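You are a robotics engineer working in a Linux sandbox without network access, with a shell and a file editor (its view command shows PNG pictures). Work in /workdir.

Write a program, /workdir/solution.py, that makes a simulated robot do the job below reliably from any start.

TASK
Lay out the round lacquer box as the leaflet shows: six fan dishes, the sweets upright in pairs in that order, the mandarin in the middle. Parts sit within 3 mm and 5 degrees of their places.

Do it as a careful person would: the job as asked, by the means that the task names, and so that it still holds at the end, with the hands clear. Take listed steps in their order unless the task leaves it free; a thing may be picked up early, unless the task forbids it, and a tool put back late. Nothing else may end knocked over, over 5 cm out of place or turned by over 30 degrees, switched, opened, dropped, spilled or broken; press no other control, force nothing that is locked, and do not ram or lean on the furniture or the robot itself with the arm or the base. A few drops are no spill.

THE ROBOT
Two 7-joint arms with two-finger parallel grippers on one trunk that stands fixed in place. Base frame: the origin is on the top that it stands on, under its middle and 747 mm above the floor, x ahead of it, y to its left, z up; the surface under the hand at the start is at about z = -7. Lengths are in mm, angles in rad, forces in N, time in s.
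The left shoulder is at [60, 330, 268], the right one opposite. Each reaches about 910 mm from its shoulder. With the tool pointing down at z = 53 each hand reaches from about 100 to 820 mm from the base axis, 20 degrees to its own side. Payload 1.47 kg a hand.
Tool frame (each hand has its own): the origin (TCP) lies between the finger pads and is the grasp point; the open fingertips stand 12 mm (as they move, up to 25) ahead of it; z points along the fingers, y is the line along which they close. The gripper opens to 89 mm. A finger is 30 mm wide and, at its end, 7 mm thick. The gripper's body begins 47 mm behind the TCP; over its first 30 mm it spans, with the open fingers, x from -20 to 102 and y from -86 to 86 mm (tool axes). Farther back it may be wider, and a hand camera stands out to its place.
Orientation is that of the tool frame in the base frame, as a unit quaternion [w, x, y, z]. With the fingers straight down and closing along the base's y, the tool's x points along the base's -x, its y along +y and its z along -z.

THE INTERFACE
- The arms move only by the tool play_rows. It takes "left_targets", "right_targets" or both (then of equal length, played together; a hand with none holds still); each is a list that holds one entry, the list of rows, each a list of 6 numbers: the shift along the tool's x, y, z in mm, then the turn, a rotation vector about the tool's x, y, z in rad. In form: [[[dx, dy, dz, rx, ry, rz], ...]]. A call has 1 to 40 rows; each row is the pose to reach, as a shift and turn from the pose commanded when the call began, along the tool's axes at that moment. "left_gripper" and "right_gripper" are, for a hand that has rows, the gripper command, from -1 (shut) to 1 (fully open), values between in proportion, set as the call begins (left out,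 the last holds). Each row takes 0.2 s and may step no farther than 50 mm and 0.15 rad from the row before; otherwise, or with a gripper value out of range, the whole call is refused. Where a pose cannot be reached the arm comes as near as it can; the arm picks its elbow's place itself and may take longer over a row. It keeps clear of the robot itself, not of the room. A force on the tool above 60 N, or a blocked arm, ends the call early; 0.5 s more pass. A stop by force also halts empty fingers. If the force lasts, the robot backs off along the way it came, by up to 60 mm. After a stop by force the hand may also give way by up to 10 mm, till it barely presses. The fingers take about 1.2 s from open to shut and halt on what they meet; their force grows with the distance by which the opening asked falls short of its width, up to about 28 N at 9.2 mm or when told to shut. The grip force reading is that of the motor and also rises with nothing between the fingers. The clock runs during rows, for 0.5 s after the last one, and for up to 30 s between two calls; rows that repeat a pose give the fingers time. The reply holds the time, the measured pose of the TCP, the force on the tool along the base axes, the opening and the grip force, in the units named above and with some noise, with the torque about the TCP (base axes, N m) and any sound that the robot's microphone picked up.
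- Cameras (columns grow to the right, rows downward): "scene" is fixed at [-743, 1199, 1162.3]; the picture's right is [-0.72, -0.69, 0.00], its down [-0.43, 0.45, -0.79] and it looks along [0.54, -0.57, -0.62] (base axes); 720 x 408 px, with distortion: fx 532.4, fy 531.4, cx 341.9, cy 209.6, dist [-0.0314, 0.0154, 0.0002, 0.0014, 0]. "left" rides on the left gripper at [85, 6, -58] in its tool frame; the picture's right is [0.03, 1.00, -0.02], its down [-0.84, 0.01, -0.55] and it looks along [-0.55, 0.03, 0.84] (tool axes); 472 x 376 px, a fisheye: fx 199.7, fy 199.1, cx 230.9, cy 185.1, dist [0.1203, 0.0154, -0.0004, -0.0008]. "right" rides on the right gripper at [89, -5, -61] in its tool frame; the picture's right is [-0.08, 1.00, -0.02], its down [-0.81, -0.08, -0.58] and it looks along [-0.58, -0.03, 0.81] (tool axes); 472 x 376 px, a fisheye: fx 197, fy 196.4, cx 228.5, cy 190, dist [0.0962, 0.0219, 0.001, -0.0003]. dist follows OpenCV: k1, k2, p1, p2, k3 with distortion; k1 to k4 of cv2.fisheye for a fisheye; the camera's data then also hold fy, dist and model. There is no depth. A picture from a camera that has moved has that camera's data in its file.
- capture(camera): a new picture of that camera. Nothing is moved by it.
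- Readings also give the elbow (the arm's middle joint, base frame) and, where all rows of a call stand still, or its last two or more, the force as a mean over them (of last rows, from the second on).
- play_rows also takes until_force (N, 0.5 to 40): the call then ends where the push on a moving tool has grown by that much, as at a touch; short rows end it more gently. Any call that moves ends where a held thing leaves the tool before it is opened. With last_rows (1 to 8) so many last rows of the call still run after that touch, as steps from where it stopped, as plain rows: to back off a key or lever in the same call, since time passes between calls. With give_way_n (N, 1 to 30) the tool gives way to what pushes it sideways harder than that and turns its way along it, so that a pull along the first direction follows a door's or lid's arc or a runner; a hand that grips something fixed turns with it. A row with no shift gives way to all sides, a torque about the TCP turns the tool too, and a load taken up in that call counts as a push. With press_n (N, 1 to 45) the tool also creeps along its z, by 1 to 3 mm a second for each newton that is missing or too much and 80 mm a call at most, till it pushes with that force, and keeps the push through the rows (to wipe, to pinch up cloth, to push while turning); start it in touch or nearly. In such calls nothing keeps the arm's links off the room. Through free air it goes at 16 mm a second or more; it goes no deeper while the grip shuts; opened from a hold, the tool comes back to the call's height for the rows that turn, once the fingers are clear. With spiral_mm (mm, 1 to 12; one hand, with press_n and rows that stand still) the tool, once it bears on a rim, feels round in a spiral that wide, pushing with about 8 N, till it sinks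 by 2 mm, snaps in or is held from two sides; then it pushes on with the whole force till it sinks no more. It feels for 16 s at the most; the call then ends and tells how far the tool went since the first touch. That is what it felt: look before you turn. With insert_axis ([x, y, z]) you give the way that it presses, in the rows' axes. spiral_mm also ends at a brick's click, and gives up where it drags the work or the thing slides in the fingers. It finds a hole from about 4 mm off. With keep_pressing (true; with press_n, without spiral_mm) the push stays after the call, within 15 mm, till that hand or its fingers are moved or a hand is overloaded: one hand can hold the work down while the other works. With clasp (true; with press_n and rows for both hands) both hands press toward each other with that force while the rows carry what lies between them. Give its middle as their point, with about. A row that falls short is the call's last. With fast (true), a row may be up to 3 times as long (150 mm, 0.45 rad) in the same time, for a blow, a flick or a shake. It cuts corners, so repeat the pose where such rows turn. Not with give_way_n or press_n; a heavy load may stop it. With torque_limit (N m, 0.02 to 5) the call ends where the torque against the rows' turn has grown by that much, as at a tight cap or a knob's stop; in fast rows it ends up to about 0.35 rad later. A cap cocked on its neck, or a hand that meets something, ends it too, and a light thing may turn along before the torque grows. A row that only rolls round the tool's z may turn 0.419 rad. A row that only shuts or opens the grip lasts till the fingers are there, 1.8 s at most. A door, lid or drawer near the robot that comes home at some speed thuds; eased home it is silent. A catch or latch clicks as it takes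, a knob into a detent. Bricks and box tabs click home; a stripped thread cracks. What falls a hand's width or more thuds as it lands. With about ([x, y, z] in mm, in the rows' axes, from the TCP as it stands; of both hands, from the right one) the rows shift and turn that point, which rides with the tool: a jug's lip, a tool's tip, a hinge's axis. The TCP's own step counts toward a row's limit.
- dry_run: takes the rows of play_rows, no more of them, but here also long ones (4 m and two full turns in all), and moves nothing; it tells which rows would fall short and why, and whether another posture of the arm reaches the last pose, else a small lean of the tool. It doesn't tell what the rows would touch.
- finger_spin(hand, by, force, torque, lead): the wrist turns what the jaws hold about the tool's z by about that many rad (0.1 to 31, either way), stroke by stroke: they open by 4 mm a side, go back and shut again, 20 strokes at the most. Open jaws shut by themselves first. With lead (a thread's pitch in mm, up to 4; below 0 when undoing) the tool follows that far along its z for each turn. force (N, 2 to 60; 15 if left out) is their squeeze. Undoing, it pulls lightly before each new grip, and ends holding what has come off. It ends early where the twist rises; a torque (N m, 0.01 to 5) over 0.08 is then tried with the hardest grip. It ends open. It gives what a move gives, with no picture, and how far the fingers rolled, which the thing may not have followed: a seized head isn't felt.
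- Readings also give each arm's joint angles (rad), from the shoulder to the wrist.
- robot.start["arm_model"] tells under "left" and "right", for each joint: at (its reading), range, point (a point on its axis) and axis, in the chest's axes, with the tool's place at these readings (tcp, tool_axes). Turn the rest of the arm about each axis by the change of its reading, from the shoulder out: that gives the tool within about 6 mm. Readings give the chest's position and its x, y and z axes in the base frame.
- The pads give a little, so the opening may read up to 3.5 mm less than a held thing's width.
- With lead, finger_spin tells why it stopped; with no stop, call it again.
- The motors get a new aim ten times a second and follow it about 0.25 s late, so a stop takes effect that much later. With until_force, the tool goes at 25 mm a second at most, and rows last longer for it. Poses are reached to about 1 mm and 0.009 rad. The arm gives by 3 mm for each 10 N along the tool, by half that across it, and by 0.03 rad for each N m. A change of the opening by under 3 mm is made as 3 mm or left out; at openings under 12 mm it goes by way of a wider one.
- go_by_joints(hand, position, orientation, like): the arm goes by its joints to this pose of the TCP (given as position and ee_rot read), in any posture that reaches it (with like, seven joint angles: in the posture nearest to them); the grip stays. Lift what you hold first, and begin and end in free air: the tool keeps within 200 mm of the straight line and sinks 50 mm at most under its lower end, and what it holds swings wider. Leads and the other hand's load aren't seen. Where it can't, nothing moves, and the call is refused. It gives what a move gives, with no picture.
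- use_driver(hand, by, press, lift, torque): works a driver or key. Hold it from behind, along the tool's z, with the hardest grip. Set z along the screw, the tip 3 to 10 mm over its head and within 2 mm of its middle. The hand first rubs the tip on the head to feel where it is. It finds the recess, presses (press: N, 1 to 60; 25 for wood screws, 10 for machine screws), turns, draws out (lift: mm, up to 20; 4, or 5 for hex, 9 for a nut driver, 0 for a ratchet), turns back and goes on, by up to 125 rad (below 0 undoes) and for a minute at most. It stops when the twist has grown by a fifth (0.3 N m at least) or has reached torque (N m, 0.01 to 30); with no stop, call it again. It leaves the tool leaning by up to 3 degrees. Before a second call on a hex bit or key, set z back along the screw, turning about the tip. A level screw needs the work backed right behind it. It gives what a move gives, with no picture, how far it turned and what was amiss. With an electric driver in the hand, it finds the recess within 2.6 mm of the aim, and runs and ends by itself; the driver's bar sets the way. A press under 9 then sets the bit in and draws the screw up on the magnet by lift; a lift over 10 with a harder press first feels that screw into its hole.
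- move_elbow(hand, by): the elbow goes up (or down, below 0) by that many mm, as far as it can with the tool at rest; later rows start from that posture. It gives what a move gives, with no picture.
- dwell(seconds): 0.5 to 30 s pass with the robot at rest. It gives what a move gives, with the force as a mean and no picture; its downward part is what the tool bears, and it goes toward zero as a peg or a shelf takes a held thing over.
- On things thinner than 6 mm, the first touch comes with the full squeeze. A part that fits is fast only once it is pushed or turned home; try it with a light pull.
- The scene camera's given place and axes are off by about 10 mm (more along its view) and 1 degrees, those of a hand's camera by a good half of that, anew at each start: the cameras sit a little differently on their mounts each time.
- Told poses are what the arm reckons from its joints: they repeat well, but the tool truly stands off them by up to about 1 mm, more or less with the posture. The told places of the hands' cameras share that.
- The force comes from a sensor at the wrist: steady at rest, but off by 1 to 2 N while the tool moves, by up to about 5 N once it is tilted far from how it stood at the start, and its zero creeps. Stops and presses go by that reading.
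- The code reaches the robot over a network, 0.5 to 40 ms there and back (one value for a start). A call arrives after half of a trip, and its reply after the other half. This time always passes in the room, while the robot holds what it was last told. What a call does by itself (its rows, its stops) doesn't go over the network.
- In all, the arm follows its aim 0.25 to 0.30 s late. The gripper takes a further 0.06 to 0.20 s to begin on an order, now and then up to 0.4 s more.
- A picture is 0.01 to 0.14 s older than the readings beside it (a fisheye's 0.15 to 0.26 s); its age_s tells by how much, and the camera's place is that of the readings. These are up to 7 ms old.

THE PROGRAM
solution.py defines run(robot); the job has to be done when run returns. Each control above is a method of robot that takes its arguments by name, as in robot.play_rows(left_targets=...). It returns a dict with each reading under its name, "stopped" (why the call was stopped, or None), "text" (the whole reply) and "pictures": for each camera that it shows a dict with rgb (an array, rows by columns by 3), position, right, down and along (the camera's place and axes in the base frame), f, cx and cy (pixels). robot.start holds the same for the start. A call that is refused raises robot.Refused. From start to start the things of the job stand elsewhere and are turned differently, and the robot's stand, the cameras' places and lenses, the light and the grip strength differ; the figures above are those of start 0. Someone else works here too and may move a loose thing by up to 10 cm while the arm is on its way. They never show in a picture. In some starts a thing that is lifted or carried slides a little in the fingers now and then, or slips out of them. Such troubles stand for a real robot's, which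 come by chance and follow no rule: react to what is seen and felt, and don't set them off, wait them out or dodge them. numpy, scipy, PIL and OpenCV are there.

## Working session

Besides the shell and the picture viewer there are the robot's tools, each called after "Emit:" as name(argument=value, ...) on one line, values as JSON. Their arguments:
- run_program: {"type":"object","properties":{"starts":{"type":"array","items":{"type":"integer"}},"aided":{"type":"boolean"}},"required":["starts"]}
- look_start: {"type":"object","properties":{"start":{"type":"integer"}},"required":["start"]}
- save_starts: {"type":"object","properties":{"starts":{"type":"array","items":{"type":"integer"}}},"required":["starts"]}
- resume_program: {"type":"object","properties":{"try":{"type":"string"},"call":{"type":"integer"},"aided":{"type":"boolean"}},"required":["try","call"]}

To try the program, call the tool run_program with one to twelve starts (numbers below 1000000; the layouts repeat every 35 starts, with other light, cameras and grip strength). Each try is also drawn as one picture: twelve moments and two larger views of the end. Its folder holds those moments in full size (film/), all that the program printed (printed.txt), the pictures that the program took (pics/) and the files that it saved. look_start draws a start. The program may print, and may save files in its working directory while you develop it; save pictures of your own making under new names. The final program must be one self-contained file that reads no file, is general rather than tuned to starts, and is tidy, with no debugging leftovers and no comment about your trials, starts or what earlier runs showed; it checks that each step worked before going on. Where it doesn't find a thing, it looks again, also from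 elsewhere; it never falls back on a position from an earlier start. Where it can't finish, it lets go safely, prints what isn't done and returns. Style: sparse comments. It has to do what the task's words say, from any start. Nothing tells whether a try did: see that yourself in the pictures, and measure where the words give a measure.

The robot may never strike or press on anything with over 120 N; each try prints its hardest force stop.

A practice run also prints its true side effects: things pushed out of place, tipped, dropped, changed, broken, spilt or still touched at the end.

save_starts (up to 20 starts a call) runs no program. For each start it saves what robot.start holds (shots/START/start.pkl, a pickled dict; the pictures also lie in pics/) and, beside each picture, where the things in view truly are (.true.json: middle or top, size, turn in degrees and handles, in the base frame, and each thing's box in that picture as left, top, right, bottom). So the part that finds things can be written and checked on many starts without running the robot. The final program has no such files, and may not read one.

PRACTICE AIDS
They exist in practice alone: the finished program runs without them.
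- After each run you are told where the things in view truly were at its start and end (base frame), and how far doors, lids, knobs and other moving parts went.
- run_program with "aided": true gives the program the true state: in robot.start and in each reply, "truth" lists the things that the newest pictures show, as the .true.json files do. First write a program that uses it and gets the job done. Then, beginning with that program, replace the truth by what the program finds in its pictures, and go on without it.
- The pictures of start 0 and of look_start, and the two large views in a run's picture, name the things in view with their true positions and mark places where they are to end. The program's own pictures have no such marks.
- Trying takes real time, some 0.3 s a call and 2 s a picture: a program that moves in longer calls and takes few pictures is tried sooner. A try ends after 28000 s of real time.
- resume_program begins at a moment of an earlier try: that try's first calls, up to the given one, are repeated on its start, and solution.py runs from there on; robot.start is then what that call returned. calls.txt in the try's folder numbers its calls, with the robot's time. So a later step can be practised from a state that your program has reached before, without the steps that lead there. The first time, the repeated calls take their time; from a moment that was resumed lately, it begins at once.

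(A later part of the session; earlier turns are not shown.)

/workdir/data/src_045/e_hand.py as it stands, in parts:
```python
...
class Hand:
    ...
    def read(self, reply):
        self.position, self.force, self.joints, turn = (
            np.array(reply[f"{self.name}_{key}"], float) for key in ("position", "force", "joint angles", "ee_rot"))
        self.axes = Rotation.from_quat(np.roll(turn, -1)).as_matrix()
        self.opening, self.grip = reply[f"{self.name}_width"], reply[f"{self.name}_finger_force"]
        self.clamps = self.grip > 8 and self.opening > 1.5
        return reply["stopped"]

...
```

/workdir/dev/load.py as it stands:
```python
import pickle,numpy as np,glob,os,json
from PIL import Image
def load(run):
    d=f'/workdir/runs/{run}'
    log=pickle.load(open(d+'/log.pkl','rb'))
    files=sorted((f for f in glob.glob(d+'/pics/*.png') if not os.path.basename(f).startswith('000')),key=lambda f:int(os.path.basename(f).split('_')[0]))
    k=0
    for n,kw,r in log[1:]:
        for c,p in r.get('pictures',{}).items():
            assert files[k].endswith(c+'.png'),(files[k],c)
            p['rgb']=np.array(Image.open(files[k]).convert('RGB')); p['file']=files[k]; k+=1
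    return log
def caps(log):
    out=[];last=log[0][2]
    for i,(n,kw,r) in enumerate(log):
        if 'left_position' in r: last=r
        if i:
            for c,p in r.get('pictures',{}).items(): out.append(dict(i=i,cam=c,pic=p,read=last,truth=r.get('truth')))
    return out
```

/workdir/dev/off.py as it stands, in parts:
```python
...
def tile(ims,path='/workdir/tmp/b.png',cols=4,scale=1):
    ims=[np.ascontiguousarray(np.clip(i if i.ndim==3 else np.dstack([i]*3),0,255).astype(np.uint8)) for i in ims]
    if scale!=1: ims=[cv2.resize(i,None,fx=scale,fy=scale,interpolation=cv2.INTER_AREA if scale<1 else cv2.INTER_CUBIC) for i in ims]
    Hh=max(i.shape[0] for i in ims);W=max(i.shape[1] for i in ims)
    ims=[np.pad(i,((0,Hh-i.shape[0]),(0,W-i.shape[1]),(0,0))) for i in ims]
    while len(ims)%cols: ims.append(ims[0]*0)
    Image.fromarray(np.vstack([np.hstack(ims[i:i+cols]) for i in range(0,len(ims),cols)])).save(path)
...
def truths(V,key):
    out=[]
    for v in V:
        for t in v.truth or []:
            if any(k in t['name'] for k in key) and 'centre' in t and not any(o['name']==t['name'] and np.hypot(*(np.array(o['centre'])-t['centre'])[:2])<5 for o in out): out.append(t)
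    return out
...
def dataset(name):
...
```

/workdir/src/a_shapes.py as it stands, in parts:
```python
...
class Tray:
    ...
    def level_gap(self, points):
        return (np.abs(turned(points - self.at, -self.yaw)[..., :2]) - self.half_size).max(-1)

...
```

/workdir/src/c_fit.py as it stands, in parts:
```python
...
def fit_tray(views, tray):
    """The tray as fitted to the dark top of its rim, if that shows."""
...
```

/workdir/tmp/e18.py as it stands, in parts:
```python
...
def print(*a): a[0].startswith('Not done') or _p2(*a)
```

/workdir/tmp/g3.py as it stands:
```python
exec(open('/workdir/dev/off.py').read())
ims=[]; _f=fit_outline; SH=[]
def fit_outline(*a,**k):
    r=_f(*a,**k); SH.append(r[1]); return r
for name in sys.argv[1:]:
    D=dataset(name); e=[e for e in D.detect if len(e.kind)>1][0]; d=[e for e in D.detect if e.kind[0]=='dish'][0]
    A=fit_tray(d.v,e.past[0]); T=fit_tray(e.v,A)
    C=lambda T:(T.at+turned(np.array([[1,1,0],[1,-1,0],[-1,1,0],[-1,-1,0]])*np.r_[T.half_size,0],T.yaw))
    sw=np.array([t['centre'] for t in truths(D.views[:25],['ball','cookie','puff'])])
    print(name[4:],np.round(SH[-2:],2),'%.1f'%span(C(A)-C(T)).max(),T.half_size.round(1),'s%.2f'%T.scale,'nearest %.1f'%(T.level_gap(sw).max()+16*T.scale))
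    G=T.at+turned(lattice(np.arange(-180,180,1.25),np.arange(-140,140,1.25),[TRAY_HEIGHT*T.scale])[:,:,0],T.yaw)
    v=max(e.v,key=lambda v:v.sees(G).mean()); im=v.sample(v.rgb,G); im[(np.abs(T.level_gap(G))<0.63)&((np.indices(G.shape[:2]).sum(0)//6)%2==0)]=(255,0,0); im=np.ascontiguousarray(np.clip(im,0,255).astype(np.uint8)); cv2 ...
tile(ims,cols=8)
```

```bash
cd /workdir && head -c 29000 src/h_job.py
```

```text
FINAL_SLACK, KNOCKED = 1.6, 6.0


class Job:
    def __init__(self, robot):
        self.robot = robot
        self.troubles = Trouble, robot.Refused
        self.hands = [Hand(robot, "right"), Hand(robot, "left")]
        self.scene = Scene()
        self.planner = Planner(self.scene, self.hands)
        self.hand = self.hands[0]
        self.holding = None
        self.hints, self.box_lost = {}, False

    def use(self, hand):
        """Only one hand works at a time; the other waits out of the way."""
        if hand is not self.hand:
            self.go(self.hand.rest)
        self.hand = hand
        if hand.contorted:
            self.straighten()

    def straighten(self):
        self.go(self.hand.overhead(-0.5, 360))
        with suppress(self.robot.Refused):
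            self.hand.straighten()

    def go(self, goal):
        self.hand.follow(self.planner.approach(self.hand, goal))

    def open_to(self, opening):
        """The jaws do not move by less than 3 mm, so small changes go by way of a wider opening."""
        change = opening - self.hand.opening
        if 0.8 < change < 3 and opening < FULLY_OPEN:
            self.hand.settle_at(opening + 5)
        if not -1.5 < change < 0.8:
            self.hand.open_to(opening)

    # Looking

    def look_from(self, poses, costs, opening=FULLY_OPEN):
        """A picture from the cheapest of these poses that the hand reaches."""
        hand, refused = self.hand, []
        for _ in range(10):
            pose = poses[np.argmin(costs + self.planner.misgiving(hand, poses, refused, 3.0))]
            if hand.out_of_reach(self.planner.approach(hand, pose) + [raised(pose, 15)]) is None:
                self.go(pose)
                self.open_to(opening)
                return hand.look()
            refused.append((hand, pose, 4.0))
        raise Trouble("no viewpoint is in reach")

    def inspect(self, at, height, turn=0.0):
        """Two pictures from over a place, with the wrist rolled in between."""
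        options = {hand: self.planner.viewpoints(hand, at, height, turn) for hand in self.hands}
        self.use(min(options, key=lambda hand: np.sort(options[hand][1])[:6].mean() + 0.5 * (hand is not self.hand)))
        poses, costs = options[self.hand]
        return [self.look_from(poses, costs + weight * np.abs(np.abs(poses[:, 3] - self.hand.pose[3]) - apart))
                for apart, weight in ((0.0, 0.1), (2.0, 2.0))]

    def survey(self, turn):
        """Pictures of the whole table from high up."""
        views = []
        for hand in self.hands:
            self.use(hand)
            self.go(hand.rest)
            self.open_to(FULLY_OPEN)
            for outward, radius in ((0.1 + turn, 400), (-0.85 + turn, 400), (-1.1 + turn, 240), (1.1, 400)):
                hand.follow([hand.overhead(outward, radius)])
                views.append(hand.look())
        return views

    def calibrate(self, hand):
        """Find how the hand's camera sits by looking at the box all round, and the table's height by touch."""
        self.use(hand)
        box = self.scene.box
        views = [self.look_from(*self.planner.stands(hand, np.array([[*box.at[:2], *stand]])))
                 for stand in ((180, 2.8, 0.25), (100, 0.8, 0), (100, 2.3, 0), (100, 3.9, 0), (100, 5.5, 0), (170, 4.6, 0.3))]
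        for scale in (1.0, 1.06, 0.94):
            at = find_box(views, scale)
            error, box, _ = fit_mount(views, np.zeros(6), Box(box.at if at is None else at, -np.pi / 2, scale), 6, (18, 12, 8, 4))
            box, _ = best_fit(seek_box(views, box, box_lines(box), range(-28, 29, 4)))
            error, box, share = fit_mount(views, error, box, 6, (3, 2))
            if share > 0.7:
                break
        else:
            raise Trouble("the box could not be measured")
        hand.table = self.feel_table(box)
        hand.mount_error, box, _ = fit_mount(views, error, replace(box, at=box.at * [1, 1, 0]), 0.02, (6, 3, 2, 2))
        self.scene.box = replace(box, yaw=wrapped(box.yaw + np.pi / 2, SIXTH) - np.pi / 2)
        self.open_to(FULLY_OPEN)
        if not self.scene.track_box([hand.look()]):
            raise Trouble("the box has been moved")

    def feel_table(self, box):
        """The table's height in the base frame, from a light touch on the floor of the box."""
        hand, opening = self.hand, 16.0
        reach = BOX_FLOOR * box.scale + tip_ahead(opening)
        places = [box.place(key) for key in PLACES["mandarin"] + PLACES["dish"]]
        poses = np.array([[*place.at + tip_ahead(opening) * UP, np.pi, 0] for place in places])
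        for touch in poses[np.argsort(self.planner.risk(hand, poses, opening) + (np.arange(7) > 0))]:
            if hand.out_of_reach(self.planner.approach(hand, raised(touch, 70)) + [raised(touch, -10)]) is None:
                break
        else:
            return self.hands[0].table
        self.go(raised(touch, 70))
        self.open_to(opening)
        hand.follow([raised(touch, 30)])
        felt = hand.lower(raised(touch, 12), 3.0) < 2 and hand.lower(raised(touch, -14), 0.6) > 1.5
        table = hand.position[2] - reach
        hand.follow([raised(touch, 70)])
        if not felt:
            raise Trouble("the box was not felt where it was seen")
        return table

    def prepare(self, attempt):
        scene, views = self.scene, self.survey(0.07 * attempt)
        at = find_box(views)
        if at is None:
            raise Trouble("the box was not found")
        scene.box, scene.tray, scene.things = Box(at, -np.pi / 2, 1.0), None, []
        for hand in self.hands:
            hand.wood = wood_chroma([view for view in views if view.hand is hand], scene.box)
        scene.tray = find_tray(views, scene.box)
        scene.room = Room(views, scene.covered)
        self.hands.sort(key=lambda hand: span(at - hand.base))
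        for hand in self.hands:
            self.calibrate(hand)
        for view in views:
            view.correct(view.hand.mount_error)
        self.map_table(views if span(scene.box.at - at) < 15 else self.survey(0.0))
        scene.first_yaw, scene.first_room = scene.box.yaw, scene.room
        scene.detect(self.inspect(scene.tray.at, 240), SWEETS, scene.tray.at, 170)

    def find_box(self, turn=0.0):
        views = self.inspect(self.scene.box.at, 210, turn)
        if not self.scene.locate_box(views):
            raise Trouble("the box was lost from sight")
        self.box_lost = False
        return views

    def map_table(self, views):
        """Find the tray, the parts that stand on the table and the room around them."""
        scene = self.scene
        scene.tray = find_tray(views, scene.box) or scene.tray
        if scene.tray is None:
            raise Trouble("the tray was not found")
        for kind in ("dish", "mandarin"):
            scene.detect(views, [kind], scene.box.at, 650)
        for dish in scene.loose("dish"):
            if dish.belief < 0.8:
                scene.detect(self.inspect(dish.at, 270), ["dish"], dish.at, 30)
        scene.things = [thing for thing in scene.things if thing.kind != "dish" or thing.belief > 0.66]
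        for fruit in scene.loose("mandarin"):
            if not scene.track(best_views(views, fruit.at), fruit) and not scene.track(self.inspect(fruit.at, 220), fruit):
                scene.things.remove(fruit)
        scene.room = Room(views, scene.covered)

    def examine(self, guess, eye):
        """Look from above and from all round at what may be a missing part."""
        self.use(min(self.hands, key=lambda hand: stretch(hand, guess.at) + 0.5 * (hand is not self.hand)))
        hand, planner = self.hand, self.planner
        poses, costs = planner.viewpoints(hand, guess.at, 175, 0.0)
        views = [self.look_from(poses, costs + hand.effort(poses, hand.pose) / 8)]
        height = self.scene.floor(guess.at) + (62 if guess.kind in SWEETS else 100)
        for roll in sorted((0.8, 2.35, 3.9, 5.5), reverse=hand.pose[3] > np.pi):
            views.append(self.look_from(*planner.stands(hand, np.array([[*guess.at[:2], height, roll, 0.0]]))))
        self.scene.confirm(views, guess, eye)

    def recognise(self, views, kind, around, reach):
        """Check the known parts around a place, then examine what else is there. True if one of this kind was found."""
        scene, kinds = self.scene, [kind]
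        for thing in scene.parts(around, None, min(reach, 110)):
            if not scene.track(views, thing) and not self.measure(thing, self.hand.pose, FULLY_OPEN):
                scene.things.remove(thing)
                kinds.append(thing.kind)
        missing = len(scene.unseen([kind]))
        for sought in dict.fromkeys(kinds):
            tried = []
            for guess in scene.guesses(views, sought, around, reach):
                if scene.unseen([sought]) and len(tried) < 3 and all(span(guess.at - at) > 15 for at in tried):
                    tried.append(guess.at)
                    self.examine(guess, best_views(views, guess.at)[0].position)
        return len(scene.unseen([kind])) < missing

    def search(self, kind, attempt):
        """Look for a part where it may have got to, then in the box, on the tray and over the whole table."""
        scene, searched = self.scene, []
        for at in (*self.hints.pop(kind, ()), scene.tray.at, scene.box.at):
            at = scene.box.at if scene.in_box(at) else at
            if all(span(at - other) > 40 for other in searched):
                searched.append(at)
                views = self.find_box(attempt) if scene.in_box(at) else self.inspect(at, 220 + 5 * (attempt % 5), attempt)
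                if self.recognise(views, kind, at, 170):
                    return
        views = self.survey(0.07 * (attempt % 4))
        self.map_table(views)
        if scene.unseen([kind]) and self.recognise(views, kind, scene.box.at, 700):
            scene.room = Room(views, scene.covered)

    def lose(self, thing, *places):
        """Forget a part, so that it is looked for and examined at these places."""
        self.scene.things.remove(thing)
        self.hints[thing.kind] = places

    def follow_box(self, views, held=()):
        if not self.scene.track_box(views, held):
            self.box_lost = True
            raise Trouble("the box is not where it was")

    def measure(self, thing, near, opening):
        """Measure a part and its neighbours from straight above, with the hand near a pose. False if it is gone."""
        scene, hand, views = self.scene, self.hand, []
        poses, costs = self.planner.viewpoints(hand, thing.at, 175, hand.yaw(near))
        for wish in (hand.effort(poses, near) / 8, 2 * np.abs(np.abs(poses[:, 3] - near[3]) - 1.6)):
            views.append(self.look_from(poses, costs + wish, opening))
            if scene.in_box(thing.at):
                self.follow_box(views, [thing])
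            for other in sorted(scene.parts(thing.at, thing, 65), key=lambda other: other.kind != "dish"):
                scene.track(views, other)
            if scene.track(views, thing):
                return True
        return False

    # Moving things

    def choose(self, moves):
        """The cheapest of the moves that the arm can make."""
        planner, refused = self.planner, []
        for _ in range(min(len(moves), 16)):
            move = min(moves, key=lambda m: m.cost + np.sum(planner.misgiving(m.hand, np.array([m.pick, m.put]), refused)))
            moves.remove(move)
            self.use(move.hand)
            short = move.hand.out_of_reach(planner.whole_way(move))
            if short is None:
                planner.failed += refused
                return move
            refused.append((move.hand, move.end_near(short), 4.0))
        planner.failed, planner.cramp_limit = planner.failed + refused if refused else [], CRAMPED
        self.straighten()
        raise Trouble("no grasp is in reach")

    def close_in(self, thing, near, opening):
        if not self.measure(thing, near, opening):
            self.lose(thing, thing.at)
            raise Trouble(f"the {thing.kind} is not where it was")

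    def reach_down(self, move, pose, opening):
        """Bring the fingers down beside a part."""
        self.go(raised(pose, 35))
        self.open_to(opening)
        self.scene.unsettle()
        if self.hand.lower(pose, 2.0) > (3.5 if move.is_push else 2.5):
            self.lose(move.thing, move.thing.at)
            raise Trouble(f"the fingers met something beside the {move.thing.kind}")

    def take(self, move):
        """Look at the part and grip it. False if the move has to be planned anew."""
        hand, thing, grasp, was = move.hand, move.thing, move.grasp, replace(move.thing)
        self.close_in(thing, move.pick, move.opening)
        yaw = hand.yaw(move.pick) + thing.yaw - was.yaw
        (pick,), (opening,), (cost,) = self.planner.picks(hand, thing, grasp, np.array([yaw]))
        if span(thing.at - was.at) > 8 or abs(pick[3] - move.pick[3]) > 0.2 or cost > move.cost + 2:
            return False
        self.reach_down(move, pick, opening)
        if thing.kind in SWEETS:
            tight = hand.pinch(grasp.tight)
            grasp = replace(move.rolled or grasp, tight=tight, loose=max(grasp.loose, tight + 3.1))
        else:
            hand.settle_at(grasp.tight)
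        aside = turned(pick[:3] + hand.table * UP - hand.position, -yaw) * [1, 0, 1]
        self.holding = replace(move, pick=pick, grasp=replace(grasp, offset=grasp.offset + aside))
        if not -7 < hand.opening - grasp.width < 3 or thing.kind == "dish" and not hand.clamps:
            raise Trouble(f"the {thing.kind} is not squarely in the fingers")
        return True

    def carry(self, move):
        """Bring the part over its target. Returns the move as it now has to end."""
        planner, hand, thing, grasp, target = self.planner, move.hand, move.thing, move.grasp, move.target
        hand.follow(planner.carry_route(hand, thing, grasp, hand.pose, move.put), 30.0)
        if target.place is not None:
            self.follow_box([hand.look()], [grasp.held(thing, hand.pose[:3], hand.yaw(hand.pose))])
            target = self.scene.target(target.place)
        puts, costs = planner.puts(hand, thing, grasp, target)
        put = puts[np.argmin(costs + 10 * (puts[:, 3] - move.put[3]) ** 2)]
        hand.follow([at_height(put, hand.pose[2])], 15.0)
        return replace(move, target=target, put=put)

    def seat(self, move, asides, slack):
        """Lower a part till it bears, trying a little aside where it or a finger catches on an edge."""
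        hand = self.hand
        above = hand.lower(raised(move.put, 16), 3.0) + 16
        for aside in [[0, 0]] + asides if above < 24 else []:
            goal = move.put + np.r_[turned(np.r_[aside, 0], move.target.yaw), 0, 0]
            if any(aside):
                hand.follow([raised(hand.pose, 3), raised(goal, above + 3)], 5.0)
            above = hand.lower(raised(goal, -2), 1.2) - 2
            if move.thing.kind == "dish" and not hand.clamps:
                raise Trouble("the dish has slipped out")
            if above < slack:
                return
        raise Trouble(f"the {move.thing.kind} does not go into its place")

    def release_in_dish(self, grasp, scale):
        """Open far enough to free a sweet, but not so far that the dish hangs on the backs of the fingers."""
        hand, room = self.hand, (DISH_OUTER - DISH_INNER - 2 * DISH_WALL) * scale - 2 * PLATE_THICK - 1.1
        for _ in range(3):
            hand.settle_at(grasp.loose)
            if grasp.width < hand.opening < room:
                return
            hand.settle_at(min(grasp.tight, hand.opening - 3))
        hand.settle_at(grasp.loose)

    def set_down(self, move):
        """Lower the part and let it go. False if it may have slipped out before that."""
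        hand, thing, grasp, place = move.hand, move.thing, move.grasp, move.target.place
        if not place:
            self.seat(move, [], 24 if thing.tipped else 10)
        elif thing.kind == "dish":
            self.seat(move, [[0, 1.3], [0, -1.3], [1.2, 0], [-1.2, 0]], 3.5)
        else:
            self.seat(move, [[-0.9, -0.9 * place[1]], [0.9, -0.9 * place[1]]], 4.5)
        if thing.kind in SWEETS:
            hand.move(at_height(hand.pose, hand.position[2] - hand.table + 1.3), 2.0)
        was_held = hand.feels_load()
        if place and thing.kind in SWEETS:
            self.release_in_dish(grasp, thing.scale)
        else:
            hand.settle_at(grasp.loose + 1)
        self.holding, left = None, grasp.held(thing, hand.pose[:3], hand.yaw(hand.pose))
        thing.at, thing.yaw, thing.place = np.r_[left.at[:2], move.target.at[2]], left.yaw, place
        self.withdraw()
        return was_held

    def withdraw(self):
        hand, pose = self.hand, self.hand.pose
        hand.move(raised(pose, 14), 4.0)
        hand.follow([raised(pose, HOVER)])

    def transfer(self, move):
        thing = move.thing
        if self.take(move):
            origin, was_astray = thing.at, self.scene.astray(thing)
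            was_held = self.set_down(self.carry(self.holding))
            if not was_astray and not self.measure(thing, self.hand.pose, self.hand.opening):
                self.lose(thing, origin, thing.at)
                raise Trouble(f"the {thing.kind} has not arrived")
            if was_astray and not was_held:
                self.lose(thing, origin, thing.at)
            elif was_astray or not was_held:
                self.lose(thing, thing.at, origin)

    def push(self, move):
        hand, sweet, was = move.hand, move.thing, move.thing.at
        self.close_in(sweet, move.pick, move.opening)
        target = self.scene.target(sweet.place) if sweet.place else move.target
        start, end, rest = self.planner.push_poses(hand, sweet, move.grasp, target, hand.yaw(move.pick))
        if span(sweet.at - was) < 3 and rest < span(sweet.at - target.at) - 0.2:
            self.reach_down(move, start, move.opening)
            if hand.move(end, 1.2):
                hand.move(end, 1.2)
            hand.move(raised(hand.between(end, start, 1.5 / span(end - start))[0], 12), 4.0)
            hand.follow([raised(end, HOVER)])
            sweet.at = move.grasp.held(sweet, end[:3], hand.yaw(end)).at
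            if sweet.tipped:
                self.lose(sweet, sweet.at)
            else:
                self.close_in(sweet, move.pick, move.opening)

    def turn_box(self, move):
        """Turn the box on the spot by one of its dishes, and ease that dish back to the middle of its play."""
        scene, hand, dish, turn = self.scene, move.hand, move.thing, move.target.yaw - move.thing.yaw
        if not self.take(move):
            return
        grasp, self.holding, self.box_lost = self.holding.grasp, None, True
        try:
            for pose in self.planner.arc(hand, dish, grasp, turn)[1:]:
                stopped = hand.move(pose, 15.0)
                scene.move_box(replace(scene.box, yaw=scene.box.yaw + wrapped(hand.yaw(hand.pose) + grasp.turn - dish.yaw)))
                if stopped or not hand.clamps:
                    raise Trouble("the box does not turn with its dish")
            self.follow_box([hand.look()], [dish])
            hand.move(at_height(grasp.poses(hand, dish.at, dish.yaw - grasp.turn), hand.pose[2]), 2.0)
        finally:
            hand.settle_at(grasp.loose + 1)
        self.withdraw()
        self.find_box()
        self.close_in(dish, self.hand.pose, FULLY_OPEN)

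    def miss(self, key):
        """How far the part at a place is off, in mm; a dish's turn counts 3 mm to 5 degrees."""
        thing, target = self.scene.placed(key), self.scene.target(key)
        turn = np.degrees(abs(wrapped(thing.yaw - target.yaw))) if thing.kind == "dish" else 0
        return max(span(thing.at - target.at), 0.6 * turn)

    def let_go(self):
        """Put whatever may be held back where it came from, or else down, and draw the hand up."""
        hand, move, self.holding = self.hand, self.holding, None
        if move:
            places = move.thing.at, hand.pose[:3]
            self.lose(move.thing, *(places if hand.feels_load() else places[::-1]))
            if hand.clamps or move.thing.kind != "dish":
                with suppress(*self.troubles):
                    if span(hand.pose - move.pick) > 3:
                        hand.follow(self.planner.carry_route(hand, move.thing, move.grasp, hand.pose, move.pick), 30.0)
                hand.lower(at_height(hand.pose, move.pick[2]), 1.5)
            hand.settle_at(max(move.grasp.loose, hand.opening + 3))
        above = hand.to_polar(at_height(hand.pose, max(hand.pose[2], 90)))
        for outward in (0, 15, 40, 80, -40):
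            if not hand.move(hand.from_polar(above + [outward, 0, 0, 0, 0]), 15.0):
                break

    def wrong(self, kind, slack):
        """The places that need work. Each correction of a part makes the next one less worth while."""
        tolerance = max(slack, 2.2 if kind == "dish" else 1.6 if kind == "mandarin" else 1.2)
        return [key for key in PLACES[kind] if not self.scene.placed(key)
                or self.miss(key) > tolerance + 0.35 * self.scene.placed(key).corrections]

    def needed_turn(self, kind, keys):
        """Places right beside an arm's column are turned away from it.

        Before the mandarin the box goes back the way it came, as the dishes creep in their play while it turns.
        """
        scene, planner = self.scene, self.planner
        if scene.placed(()):
            return 0.0
        if kind == "mandarin":
            back = np.clip(scene.first_yaw - scene.box.yaw, -2.6, 2.6)
            return back if abs(back) > 0.2 else 0.0
        if planner.cramp(scene.target(keys[0]).at) < planner.cramp_limit:
            return 0.0
        return planner.handy_turn(keys[:1] + [key for key in sum(PLACES.values(), []) if not scene.placed(key)])

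    def make(self, moves):
        """Make the best of some moves; one that fails is less likely to be chosen again."""
        move = self.choose(moves)
        try:
            (self.transfer if not move.is_push else self.turn_box if move.thing.kind == "dish" else self.push)(move)
        except self.troubles:
            self.planner.failed.append((move.hand, move.end_near(move.hand.pose), 3.0))
            raise
        return move

    def rescue(self, thing):
        moves = self.planner.rescues(thing)
        if moves:
            move = self.make(moves)
            self.planner.failed.append((move.hand, move.pick, 1.5))
        else:
            self.lose(thing, thing.at)

    def advance(self, kind, keys, attempt):
        """One move towards having parts of this kind at these places."""
        scene, planner = self.scene, self.planner
        askew = next((scene.placed(key) for key in keys if scene.placed(key)), None)
        if not askew and not scene.loose(kind):
            return self.search(kind, attempt)
        keys = [askew.place] if askew else [key for key in keys if planner.cramp(scene.target(key).at) < planner.cramp_limit] or keys
        turn, targets = self.needed_turn(kind, keys), [scene.target(key) for key in keys]
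        moves = turn and (planner.box_turns(turn) or planner.box_turns(turn / 2))
        if askew and not moves:
            askew.corrections += 1
            moves = kind in SWEETS and planner.pushes(askew, targets[0])
            if not moves and kind in SWEETS and self.miss(askew.place) < 2.7:
                return self.measure(askew, self.hand.pose, self.hand.opening)
        return self.make(moves or planner.plan([askew] if askew else scene.loose(kind), targets))

    def step(self, kind, slack, attempt):
        """See to whatever has been lost, has fallen or has been knocked aside, or else go on with this kind."""
        scene, kinds = self.scene, list(PLACES)
        self.hints = {lost: places for lost, places in self.hints.items() if scene.unseen([lost])}
        strays = [thing for thing in scene.things if scene.astray(thing)]
        knocked = [earlier for earlier in kinds[:kinds.index(kind)] if self.wrong(earlier, KNOCKED)]
        if self.box_lost:
            self.find_box(attempt)
        elif self.hints:
            self.search(next(iter(self.hints)), attempt)
        elif strays:
            self.rescue(max(strays, key=lambda thing: thing.at[2]))
        elif knocked:
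            self.advance(knocked[0], self.wrong(knocked[0], KNOCKED), attempt)
        else:
            self.advance(kind, self.wrong(kind, slack), attempt)

    def succeeds(self, action, *arguments):
        try:
            action(*arguments)
            return True
        except self.troubles as trouble:
            print(f"Trying again: {trouble}")
            self.let_go()
            return False

    def fill(self, kind, slack=0.0):
        """Work until all places of this kind hold their part."""
        for attempt in range(30 + 3 * len(PLACES[kind])):
            if self.wrong(kind, slack):
                self.succeeds(self.step, kind, slack, attempt)
        if not all(map(self.scene.placed, PLACES[kind])):
            raise Trouble(f"a {kind} could not be placed")

    def review(self):
        """Look closely at every part in the box. True if all are in their places."""
        scene = self.scene
        self.succeeds(self.find_box)
        for thing in sorted(scene.things, key=lambda thing: bearing(thing.at - scene.box.at)):
            thing.corrections = 0
            if thing.kind != "dish" and not self.box_lost:
                self.succeeds(self.close_in, thing, self.hand.pose, FULLY_OPEN)
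        return not self.box_lost and not any(self.wrong(kind, FINAL_SLACK) for kind in PLACES)

    def lay_out(self):
        for hand in self.hands:
            hand.follow([at_height(hand.pose, HIGH), hand.rest])
        if not any(self.succeeds(self.prepare, attempt) for attempt in range(5)):
            raise Trouble("the set was not found")
        for kind in PLACES:
            self.fill(kind)
        for _ in range(3):
            if self.review():
                break
            for kind in PLACES:
                self.fill(kind, FINAL_SLACK)


def run(robot):
    job = Job(robot)
    try:
        job.lay_out()
    except job.troubles as trouble:
        print(f"Giving up: {trouble}")
    with suppress(*job.troubles):
        job.let_go()
        job.go(job.hand.rest)
    for kind, keys in PLACES.items():
        wrong = [key for key in keys if not job.scene.placed(key) or job.miss(key) > 3]
        if wrong:
            print(f"Not done: {kind}, {len(wrong)} of {len(keys)} not in place")
```

```bash
cd /workdir && tail -c +29001 src/h_job.py; cat src/e_hand.py; cat tmp/g1.py tmp/g2.py; ls runs | tail -30
```

```text
SHOULDER = np.array([60.0, 330.0, 268.0])
FULLY_OPEN = 88.7
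HIGH = 330.0


def tool_axes(yaw, tilt):
    yaw, tilt = np.broadcast_arrays(yaw, tilt)
    out, c, s = unit(yaw), np.cos(tilt)[..., None], np.sin(tilt)[..., None]
    return np.stack([s * UP - c * out, np.cross(UP, out), -s * out - c * UP], -1)


def raised(poses, by):
    return poses + np.asarray(by, float)[..., None] * [0, 0, 1, 0, 0]


def at_height(poses, height):
    return raised(poses, height - poses[..., 2])


class Hand:
    """One arm. Rows count from the pose last commanded, so that pose is tracked as `aim`."""

    def __init__(self, robot, name):
        self.robot, self.name = robot, name
        self.side = 1 if name == "left" else -1
        self.base = SHOULDER * [1, self.side, 0]
        self.table, self.wood, self.mount_error = -5.0, np.zeros(2), np.zeros(6)
        self.stalled = False
        self.read(robot.start)
        self.aim, self.aim_axes = self.position, self.axes
        position, axes = camera_place(robot.start["pictures"][name])
        self.mount = self.axes.T @ (position - self.position), self.axes.T @ axes
        self.rest = self.overhead(1.1, 400)

    def read(self, reply):
        self.position, self.force, self.joints, turn = (
            np.array(reply[f"{self.name}_{key}"], float) for key in ("position", "force", "joint angles", "ee_rot"))
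        self.axes = Rotation.from_quat(np.roll(turn, -1)).as_matrix()
        self.opening, self.grip = reply[f"{self.name}_width"], reply[f"{self.name}_finger_force"]
        self.clamps = self.grip > 8 and self.opening > 1.5
        return reply["stopped"]

    @property
    def pose(self):
        wrist = np.pi + self.side * self.joints[6]
        roll = wrist + wrapped(bearing(self.aim_axes[:, 1]) - np.pi / 2 - bearing(self.aim - self.base) - wrist)
        return np.r_[self.aim - self.table * UP, roll, np.arctan2(self.aim_axes[2, 0], -self.aim_axes[2, 2])]

    @property
    def contorted(self):
        return self.stalled or abs(self.joints[2]) > 1.4 or abs(self.joints[4]) > 1.5 or self.joints[5] < 0

    def yaw(self, poses):
        return bearing(poses[..., :3] - self.base) + poses[..., 3]

    def frame(self, poses):
        return tool_axes(self.yaw(poses), poses[..., 4])

    def carried(self, poses, points):
        """Where points of the tool frame are at each pose."""
        return poses[..., None, :3] + points @ np.swapaxes(self.frame(poses), -1, -2)

    def poses(self, places, yaws, tilt):
        rolls = (yaws - bearing(places - self.base)) % (2 * np.pi)
        return np.concatenate([places, np.stack(np.broadcast_arrays(rolls, tilt), -1)], -1)

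    def to_polar(self, poses):
        offset = poses[..., :3] - self.base
        return np.concatenate([np.stack([span(offset), bearing(offset)], -1), poses[..., 2:]], -1)

    def from_polar(self, polar):
        return np.concatenate([(self.base + polar[..., :1] * unit(polar[..., 1]))[..., :2], polar[..., 2:]], -1)

    def overhead(self, outward, radius):
        return self.from_polar(np.array([radius, self.side * outward, HIGH, np.pi, 0.25]))

    def between(self, start, end, shares):
        """Poses on the way from start to end, which bends round the arm's base."""
        start, end = self.to_polar(start)[..., None, :], self.to_polar(end)[..., None, :]
        return self.from_polar(start + np.reshape(shares, (-1, 1)) * (end - start))

    def effort(self, start, end, step=45.0):
        """How many rows the way takes at full speed."""
        start, end = self.to_polar(start), self.to_polar(end)
        out, round_, up, roll, tilt = np.moveaxis(end - start, -1, 0)
        length = np.sqrt(out ** 2 + (round_ * np.maximum(start[..., 0], end[..., 0])) ** 2 + up ** 2)
        return np.maximum(length / step, np.hypot(round_ + roll, tilt) / 0.13)

    def strain(self, poses):
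        """A cost that grows as the arm folds up, stretches out, runs out of roll or straightens its wrist."""
        ahead = self.frame(poses)[..., 2]
        flange = poses[..., :3] - 247 * ahead - self.base - SHOULDER * UP
        out, up = span(flange) - 76, flange[..., 2]
        reach = np.hypot(out, up)
        forearm = np.arctan2(up, out) - np.arccos(np.minimum((reach ** 2 + 186 ** 2) / (702 * reach), 1)) - 0.22
        ahead = turned(ahead, -bearing(flange))
        bend = ahead[..., 0] * np.sin(forearm) - ahead[..., 2] * np.cos(forearm) + np.abs(ahead[..., 1]) / 2
        overruns = ((139 - out) / 20, (146 - reach) / 5, (reach - 600) / 20, (np.abs(poses[..., 3] - np.pi) - 2.85) / 0.07, (0.22 - bend) / 0.15)
        return sum(excess(overrun) ** 2 for overrun in overruns)

    def rows(self, poses):
        """Poses as rows, with turns that run on smoothly beyond half a circle."""
        shifts = (poses[:, :3] + self.table * UP - self.aim) @ self.aim_axes
        turns = np.r_[np.zeros((1, 3)), Rotation.from_matrix(self.aim_axes.T @ self.frame(poses)).as_rotvec()]
        for before, turn in zip(turns, turns[1:]):
            turn += 2 * np.pi * normalised(turn) * round((before - turn) @ normalised(turn) / (2 * np.pi))
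        return np.c_[shifts, turns[1:]]

    def targets(self, rows):
        return {f"{self.name}_targets": [rows.tolist()]}

    def out_of_reach(self, path):
        """The first pose on a path that the arm would not reach, or None."""
        legs = [(a, b, self.effort(a, b)) for a, b in zip([self.pose] + path, path) if self.effort(a, b) > 0.01]
        stride = max(3.0, sum(effort for _, _, effort in legs) / (40 - len(legs)))
        poses = [self.between(a, b, np.linspace(0, 1, int(effort / stride) + 2)[1:]) for a, b, effort in legs]
        poses = np.concatenate(poses or [[self.pose]])
        rows = self.rows(poses)
        within_a_turn = np.logical_and.accumulate(np.linalg.norm(rows[:, 3:], axis=1) < 5.4)
        short = re.search(r"fall short: row (\d+)", self.robot.dry_run(**self.targets(rows[within_a_turn]))["text"])
        return poses[int(short[1]) - 1] if short else None

    def move(self, goal, step=45.0, **guard):
        """Ease over to a pose. Returns why the arm did not get there, or None."""
        effort = self.effort(self.pose, goal, step)
        if effort > 22:
            return self.move(self.between(self.pose, goal, 0.5)[0], step, **guard) or self.move(goal, step, **guard)
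        rows = np.arange(int(effort) + 3) + 0.5
        speeds = np.minimum(2, np.minimum(rows, rows[::-1]))
        poses = self.between(self.pose, goal, np.r_[np.cumsum(speeds) / speeds.sum(), 1])
        reply = self.robot.play_rows(**self.targets(self.rows(poses)), **guard)
        stopped = self.read(reply)
        self.aim, self.aim_axes = goal[:3] + self.table * UP, self.frame(goal)
        miss, twist = self.position - self.aim, Rotation.from_matrix(self.aim_axes.T @ self.axes).as_rotvec()
        if not stopped and np.linalg.norm(np.r_[miss, 100 * twist]) > (2.5 if "out of reach" in reply["text"] else 12):
            stopped, self.stalled = "the arm fell short", True
        trust = 1.0 if stopped else 0.4 if step <= 15 else 0.15
        self.aim, self.aim_axes = self.aim + trust * miss, self.aim_axes @ Rotation.from_rotvec(trust * twist).as_matrix()
        return stopped

    def follow(self, path, step=45.0):
        for start, goal in zip([self.pose] + path, path):
            stopped = self.effort(start, goal, 15.0) > 0.02 and self.move(goal, step)
            if stopped and "left the tool" in stopped and self.opening > 15 and self.feels_load():
                stopped = self.move(goal, step)
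            if stopped:
                raise Trouble(stopped)

    def lower(self, goal, step, force=3.0):
        """Feel the way straight down to a pose. Returns how far above it the hand was stopped twice."""
        touch = np.inf
        while self.move(goal, step, until_force=force):
            self.aim, self.aim_axes = np.r_[goal[:2], self.position[2]], self.frame(goal)
            if touch - self.position[2] < 1:
                break
            touch = self.position[2]
        return self.position[2] - self.table - goal[2]

    def wait(self, **order):
        return self.read(self.robot.play_rows(**self.targets(np.zeros((2, 6))), **order))

    def open_to(self, opening):
        self.wait(**{f"{self.name}_gripper": float(np.clip(2 * opening / FULLY_OPEN - 1, -1, 1))})

    def settle_at(self, opening):
        """Set the jaws and wait till they are at rest: they bounce on soft things."""
        self.open_to(opening)
        for _ in range(5):
            before = self.opening
            if not self.wait() and abs(self.opening - before) < 0.5:
                break

    def loads(self):
        """Several readings of the grip force, as a soft thing does not show in every one."""
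        for _ in range(5):
            yield self.grip
            self.wait()

    def feels_load(self):
        return any(load >= 0.25 for load in self.loads())

    def pinch(self, opening):
        """Close on a soft thing bit by bit till it is felt, as a firm or fast grip dents it. Returns the opening asked."""
        for tight, enough in zip(opening - 0.45 * np.arange(5), (0.25, 0.2, 0.15, 0.15, 0.15)):
            self.open_to(tight + 3.8)
            self.settle_at(tight)
            if np.mean(list(self.loads())) > enough:
                break
        return tight

    def straighten(self):
        """Bring the elbow back over the line from the shoulder to the hand."""
        pose, self.stalled = self.to_polar(self.pose), False
        like = [-self.side * pose[1], -0.4, 0.0, 2.2, 0.0, 1.2, self.side * (pose[3] - np.pi)]
        turn = np.roll(Rotation.from_matrix(self.aim_axes).as_quat(), 1)
        self.read(self.robot.go_by_joints(hand=self.name, position=self.aim.tolist(), orientation=turn.tolist(),
                                          like=np.array(like).tolist()))

    def look(self):
        return View(self.robot.capture(camera=self.name)["pictures"][self.name], self)
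exec(open('/workdir/dev/off.py').read())
# one scene per layout (box, tray, room, sweets) -> tmp/scenes.pkl
import os
out={}
for name in runs('034','035','036','039','042','043','044')[::-1]:
    k=int(name.split('start')[1])%35
    if k in out or not os.path.exists(f'/workdir/runs/{name}/notes.txt'): continue
    t=open(f'/workdir/runs/{name}/notes.txt').read()
    if 'SABOT' in t or t.count('mount')!=6: continue
    try:
        D=dataset(name); d=[e for e in D.detect if e.kind[0]=='dish'][0]; e=[e for e in D.detect if len(e.kind)>1][0]
        S=Scene(); S.box=e.box; S.tray=e.past[0]; S.things=e.things; S.room=S.first_room=Room(d.v,S.covered); S.first_yaw=S.box.yaw
        S.detect(e.v,SWEETS,S.tray.at,170)
    except Exception as x: print(name,repr(x)); continue
    out[k]=dict(box=vars(S.box),tray=vars(S.tray),things=[vars(t) for t in S.things],field=S.room.field.astype(np.float32)); print(k,name,len(S.things),end='; ',flush=True)
pickle.dump(out,open('/workdir/tmp/scenes.pkl','wb')); print(sorted(set(range(35))-set(out)))
exec(open('/workdir/dev/off.py').read())
from multiprocessing import Pool
st=pickle.load(open('/workdir/shots/1/start.pkl','rb')); SC=pickle.load(open('/workdir/tmp/scenes.pkl','rb'))
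def scene(k):
    d=SC[k]; S=Scene(); S.box=Box(**d['box']); S.tray=Tray(**d['tray']); S.room=S.first_room=Room.__new__(Room); S.room.field=d['field']; S.first_yaw=S.box.yaw
    S.things=[Thing(**t) for t in d['things'] if t['kind']!='dish']+[S.box.place(key) for key in PLACES['dish']]
    H=[Hand(types.SimpleNamespace(start=st),k) for k in ('right','left')]
    return S,Planner(S,H)
def best(P,t,to_box):
    b=(99,)
    for h in P.hands:
        for g in round_grasps(t,to_box):
            y=np.radians(np.arange(0,360,7.5)); y=y[h.strain(g.poses(h,t.at,y))<14]
            if len(y) and g.cost<b[0]:
                p,o,c=P.picks(h,t,g,y); i=c.argmin(); b=min(b,(c[i]+g.cost,h.name[0],g.tilt,round(p[i,3],1),round(float(h.strain(p[i])),1),round(float(P.risk(h,p[i:i+1],g.width+14)[0]),1),g.cost>tilt_cost(g.tilt)))
    return b
def fm(b): return '%.1f'%b[0]+' '+' '.join(map(str,b[1:]))
def work(k):
    S,P=scene(k); out=[]; gaps=[]
    for kind in SWEETS:
        for t in S.loose(kind):
            a=best(P,t,True); gaps.append(S.tray_gap(t.at)/t.scale)
            if a[0]>4: out.append(f'{k} {kind[:5]} r{min(span(t.at-h.base) for h in P.hands):.0f} gap{S.tray_gap(t.at):.0f} old {fm(a)} | new {fm(best(P,t,False))}')
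        S.things=[t for t in S.things if t.kind!=kind]
    return out,max(gaps)
if __name__=='__main__':
    with Pool(2) as p: R=p.map(work,sorted(SC),1)
    print('\n'.join(sum((r[0] for r in R),[]))); print(np.sort([r[1] for r in R]).round())
043_start121
043_start131
043_start133
043_start135
043_start137
043_start138
044_start135
044_start140
044_start141
044_start143
044_start146
044_start148
044_start151
044_start153
044_start156
044_start158
044_start169
044_start170
045_start1000
045_start1001
045_start1002
045_start1003
045_start1004
045_start1005
045_start1006
045_start1007
045_start1008
045_start1009
045_start1010
045_start1011
```

```bash
cd /workdir && cat dev/off.py | head -60; python tmp/g3.py $(ls runs | grep '^044' | head -8)
```

```text
# offline harness: loads src modules and builds Views from logs
import sys,glob,pickle,types; sys.path.insert(0,'/workdir/dev')
from load import *
from PIL import Image
for _f in sorted(glob.glob('/workdir/src/*.py')): exec(compile(open(_f).read(),_f,'exec'),globals())
np.set_printoptions(precision=2,suppress=True,linewidth=190)
def fakehand(start,name):
    q=start[name+'_ee_rot']; R=Rotation.from_quat([*q[1:],q[0]]).as_matrix(); p,A=camera_place(start['pictures'][name])
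    return types.SimpleNamespace(name=name,mount=(R.T@(p-start[name+'_position']),R.T@A),mount_error=np.zeros(6),opening=88.7,base=np.array([60,330 if name=='left' else -330,0.]),wood=np.zeros(2),table=-5.0)
def views(run,cal=None):
    L=load(run); H={n:fakehand(L[0][2],n) for n in('left','right')}; V=[]
    if cal:
        for n in H: H[n].mount_error=np.array(cal.get(n,np.zeros(6)))
    for c in caps(L):
        if c['cam']=='scene': continue
        h=H[c['cam']]; h.opening=c['read'][c['cam']+'_width']; v=View(c['pic'],h); v.truth=c['truth']; v.i=c['i']; v.read=c['read']; V.append(v)
    return L,H,V
def tile(ims,path='/workdir/tmp/b.png',cols=4,scale=1):
    ims=[np.ascontiguousarray(np.clip(i if i.ndim==3 else np.dstack([i]*3),0,255).astype(np.uint8)) for i in ims]
    if scale!=1: ims=[cv2.resize(i,None,fx=scale,fy=scale,interpolation=cv2.INTER_AREA if scale<1 else cv2.INTER_CUBIC) for i in ims]
    Hh=max(i.shape[0] for i in ims);W=max(i.shape[1] for i in ims)
    ims=[np.pad(i,((0,Hh-i.shape[0]),(0,W-i.shape[1]),(0,0))) for i in ims]
    while len(ims)%cols: ims.append(ims[0]*0)
    Image.fromarray(np.vstack([np.hstack(ims[i:i+cols]) for i in range(0,len(ims),cols)])).save(path)
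def cal011(s):
    c=pickle.load(open('/workdir/tmp/cal.pkl','rb')); return {n:c[s,n][:6] for n in('left','right') if (s,n) in c}
def setup011(s):
    c=pickle.load(open('/workdir/tmp/cal2.pkl','rb')); L,H,V=views(f'011_start{s}',{n:c[s,n][:6] for n in('left','right') if (s,n) in c})
    x=c.get((s,'left'),c[s,'right']); B=Box(x[6:9],x[9],x[10])
    for n in H: H[n].wood=wood_chroma([v for v in V if v.hand.name==n],B)
    S=[v for n in H for v in [w for w in V if w.hand.name==n][:3]]
    return L,H,V,S,B
def truths(V,key):
    out=[]
    for v in V:
        for t in v.truth or []:
            if any(k in t['name'] for k in key) and 'centre' in t and not any(o['name']==t['name'] and np.hypot(*(np.array(o['centre'])-t['centre'])[:2])<5 for o in out): out.append(t)
    return out
def dish_truth(t):
    s=t['size'][0]/106.4; yaw=np.radians(t['yaw']+90); return Thing('dish',np.r_[t['centre'][:2],t['foot_top_z'][0]]+(DISH_MIDDLE-79.3)*s*unit(yaw),yaw)
def obj(d):
    if d is None: return None
    d=dict(d); return globals()[d.pop('cls')](**d)
class LView(View):
    @cached_property
    def rgb(s): return s.raw.astype(np.float32)
def dataset(name):
    D=pickle.load(open(f'/workdir/data/{name}.pkl' if os.path.exists(f'/workdir/data/{name}.pkl') else f'/workdir/runs/{name}/data.pkl','rb')); L=load(name); H={n:types.SimpleNamespace(**h) for n,h in D['hands'].items()}; V=[]
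    for v in D['views']:
        h=H[v['hand']]; h.opening=v['opening']; r=L[v['i']][2]; w=LView(r['pictures'][h.name],h); w.raw=r['pictures'][h.name]['rgb']; del w.rgb; w.truth=r.get('truth'); w.i=v['i']; V.append(w)
    for k in('hand','track','box','detect','guess','confirm'):
        for e in D.setdefault(k,[]):
            e['n']=e['v'][0]+1; e['v']=[V[i] for i in e['v']]
            for f in('was','now','box'):
                if f in e: e[f]=obj(e[f])
            for f in('past','things','held'):
                if f in e: e[f]=[obj(x) for x in e[f]]
        D[k]=[types.SimpleNamespace(**e) for e in D[k]]
    D['views']=V; D['log']=L; D['hands']=H
    return types.SimpleNamespace(**D)
start135 [0.59 0.78] 6.0 [126.8 102. ] s0.92 nearest -6.5
start140 [0.62 0.93] 2.6 [126.9 101.5] s1.06 nearest -0.8
start141 [0.59 0.95] 16.0 [135.7  94. ] s1.06 nearest 0.0
start143 [0.68 0.98] 12.1 [129.4 106.7] s1.02 nearest -5.3
start146 [0.6  0.98] 11.3 [125.9 106.3] s0.94 nearest -11.4
start148 [0.64 0.96] 10.8 [128.9  94.6] s1.01 nearest -3.8
start151 [0.51 0.98] 7.1 [137.4  95.4] s1.04 nearest -0.6
start153 [0.71 0.92] 7.5 [124.5  97.2] s0.98 nearest 1.1
```

View /workdir/tmp/b.png

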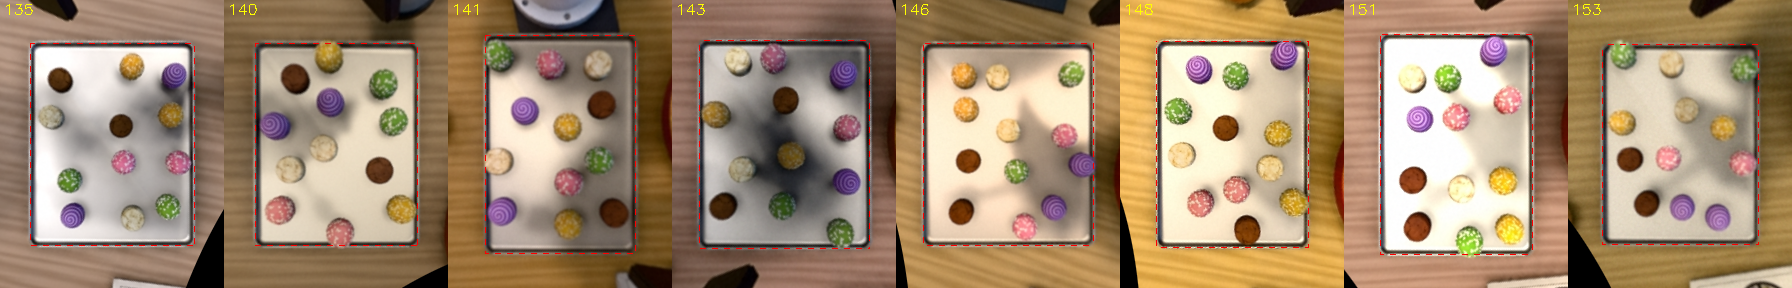

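```bash
cd /workdir && cat > tmp/g4.py <<'E'
exec(open('/workdir/dev/off.py').read())
ims=[]
for name in sys.argv[1:]:
    D=dataset(name); e=[e for e in D.detect if len(e.kind)>1][0]
    T=fit_tray(e.v,e.past[0])
    tr=truths(D.views,['tray'])
    print(name,T.at.round(1),T.half_size.round(1),np.degrees(T.yaw).round(1),'s%.2f'%T.scale,'old',e.past[0].half_size,[{k:t[k] for k in t if k in('centre','size','yaw','foot_top_z','name')} for t in tr[:1]])
    c=[v for v in D.views if T.level_gap(v.position)<40 and v.position[2]<190]
    ims+=[v.raw[:260,60:420] for v in c[:2]]
tile(ims,cols=4,scale=1.4)
E
python tmp/g4.py 044_start153 044_start151 044_start140 044_start141
```

```text
044_start153 [ 278.9 -606.1    0. ] [124.5  97.2] -7.3 s0.98 old [129.5 103. ] []
044_start151 [ 273.  -617.5    0. ] [137.4  95.4] -9.3 s1.04 old [141.   99.5] []
044_start140 [215.9 -92.1   0. ] [126.9 101.5] -2.4 s1.06 old [131. 106.] []
044_start141 [ 268.6 -369.4    0. ] [135.7  94. ] -11.2 s1.06 old [137.  101.5] []
```

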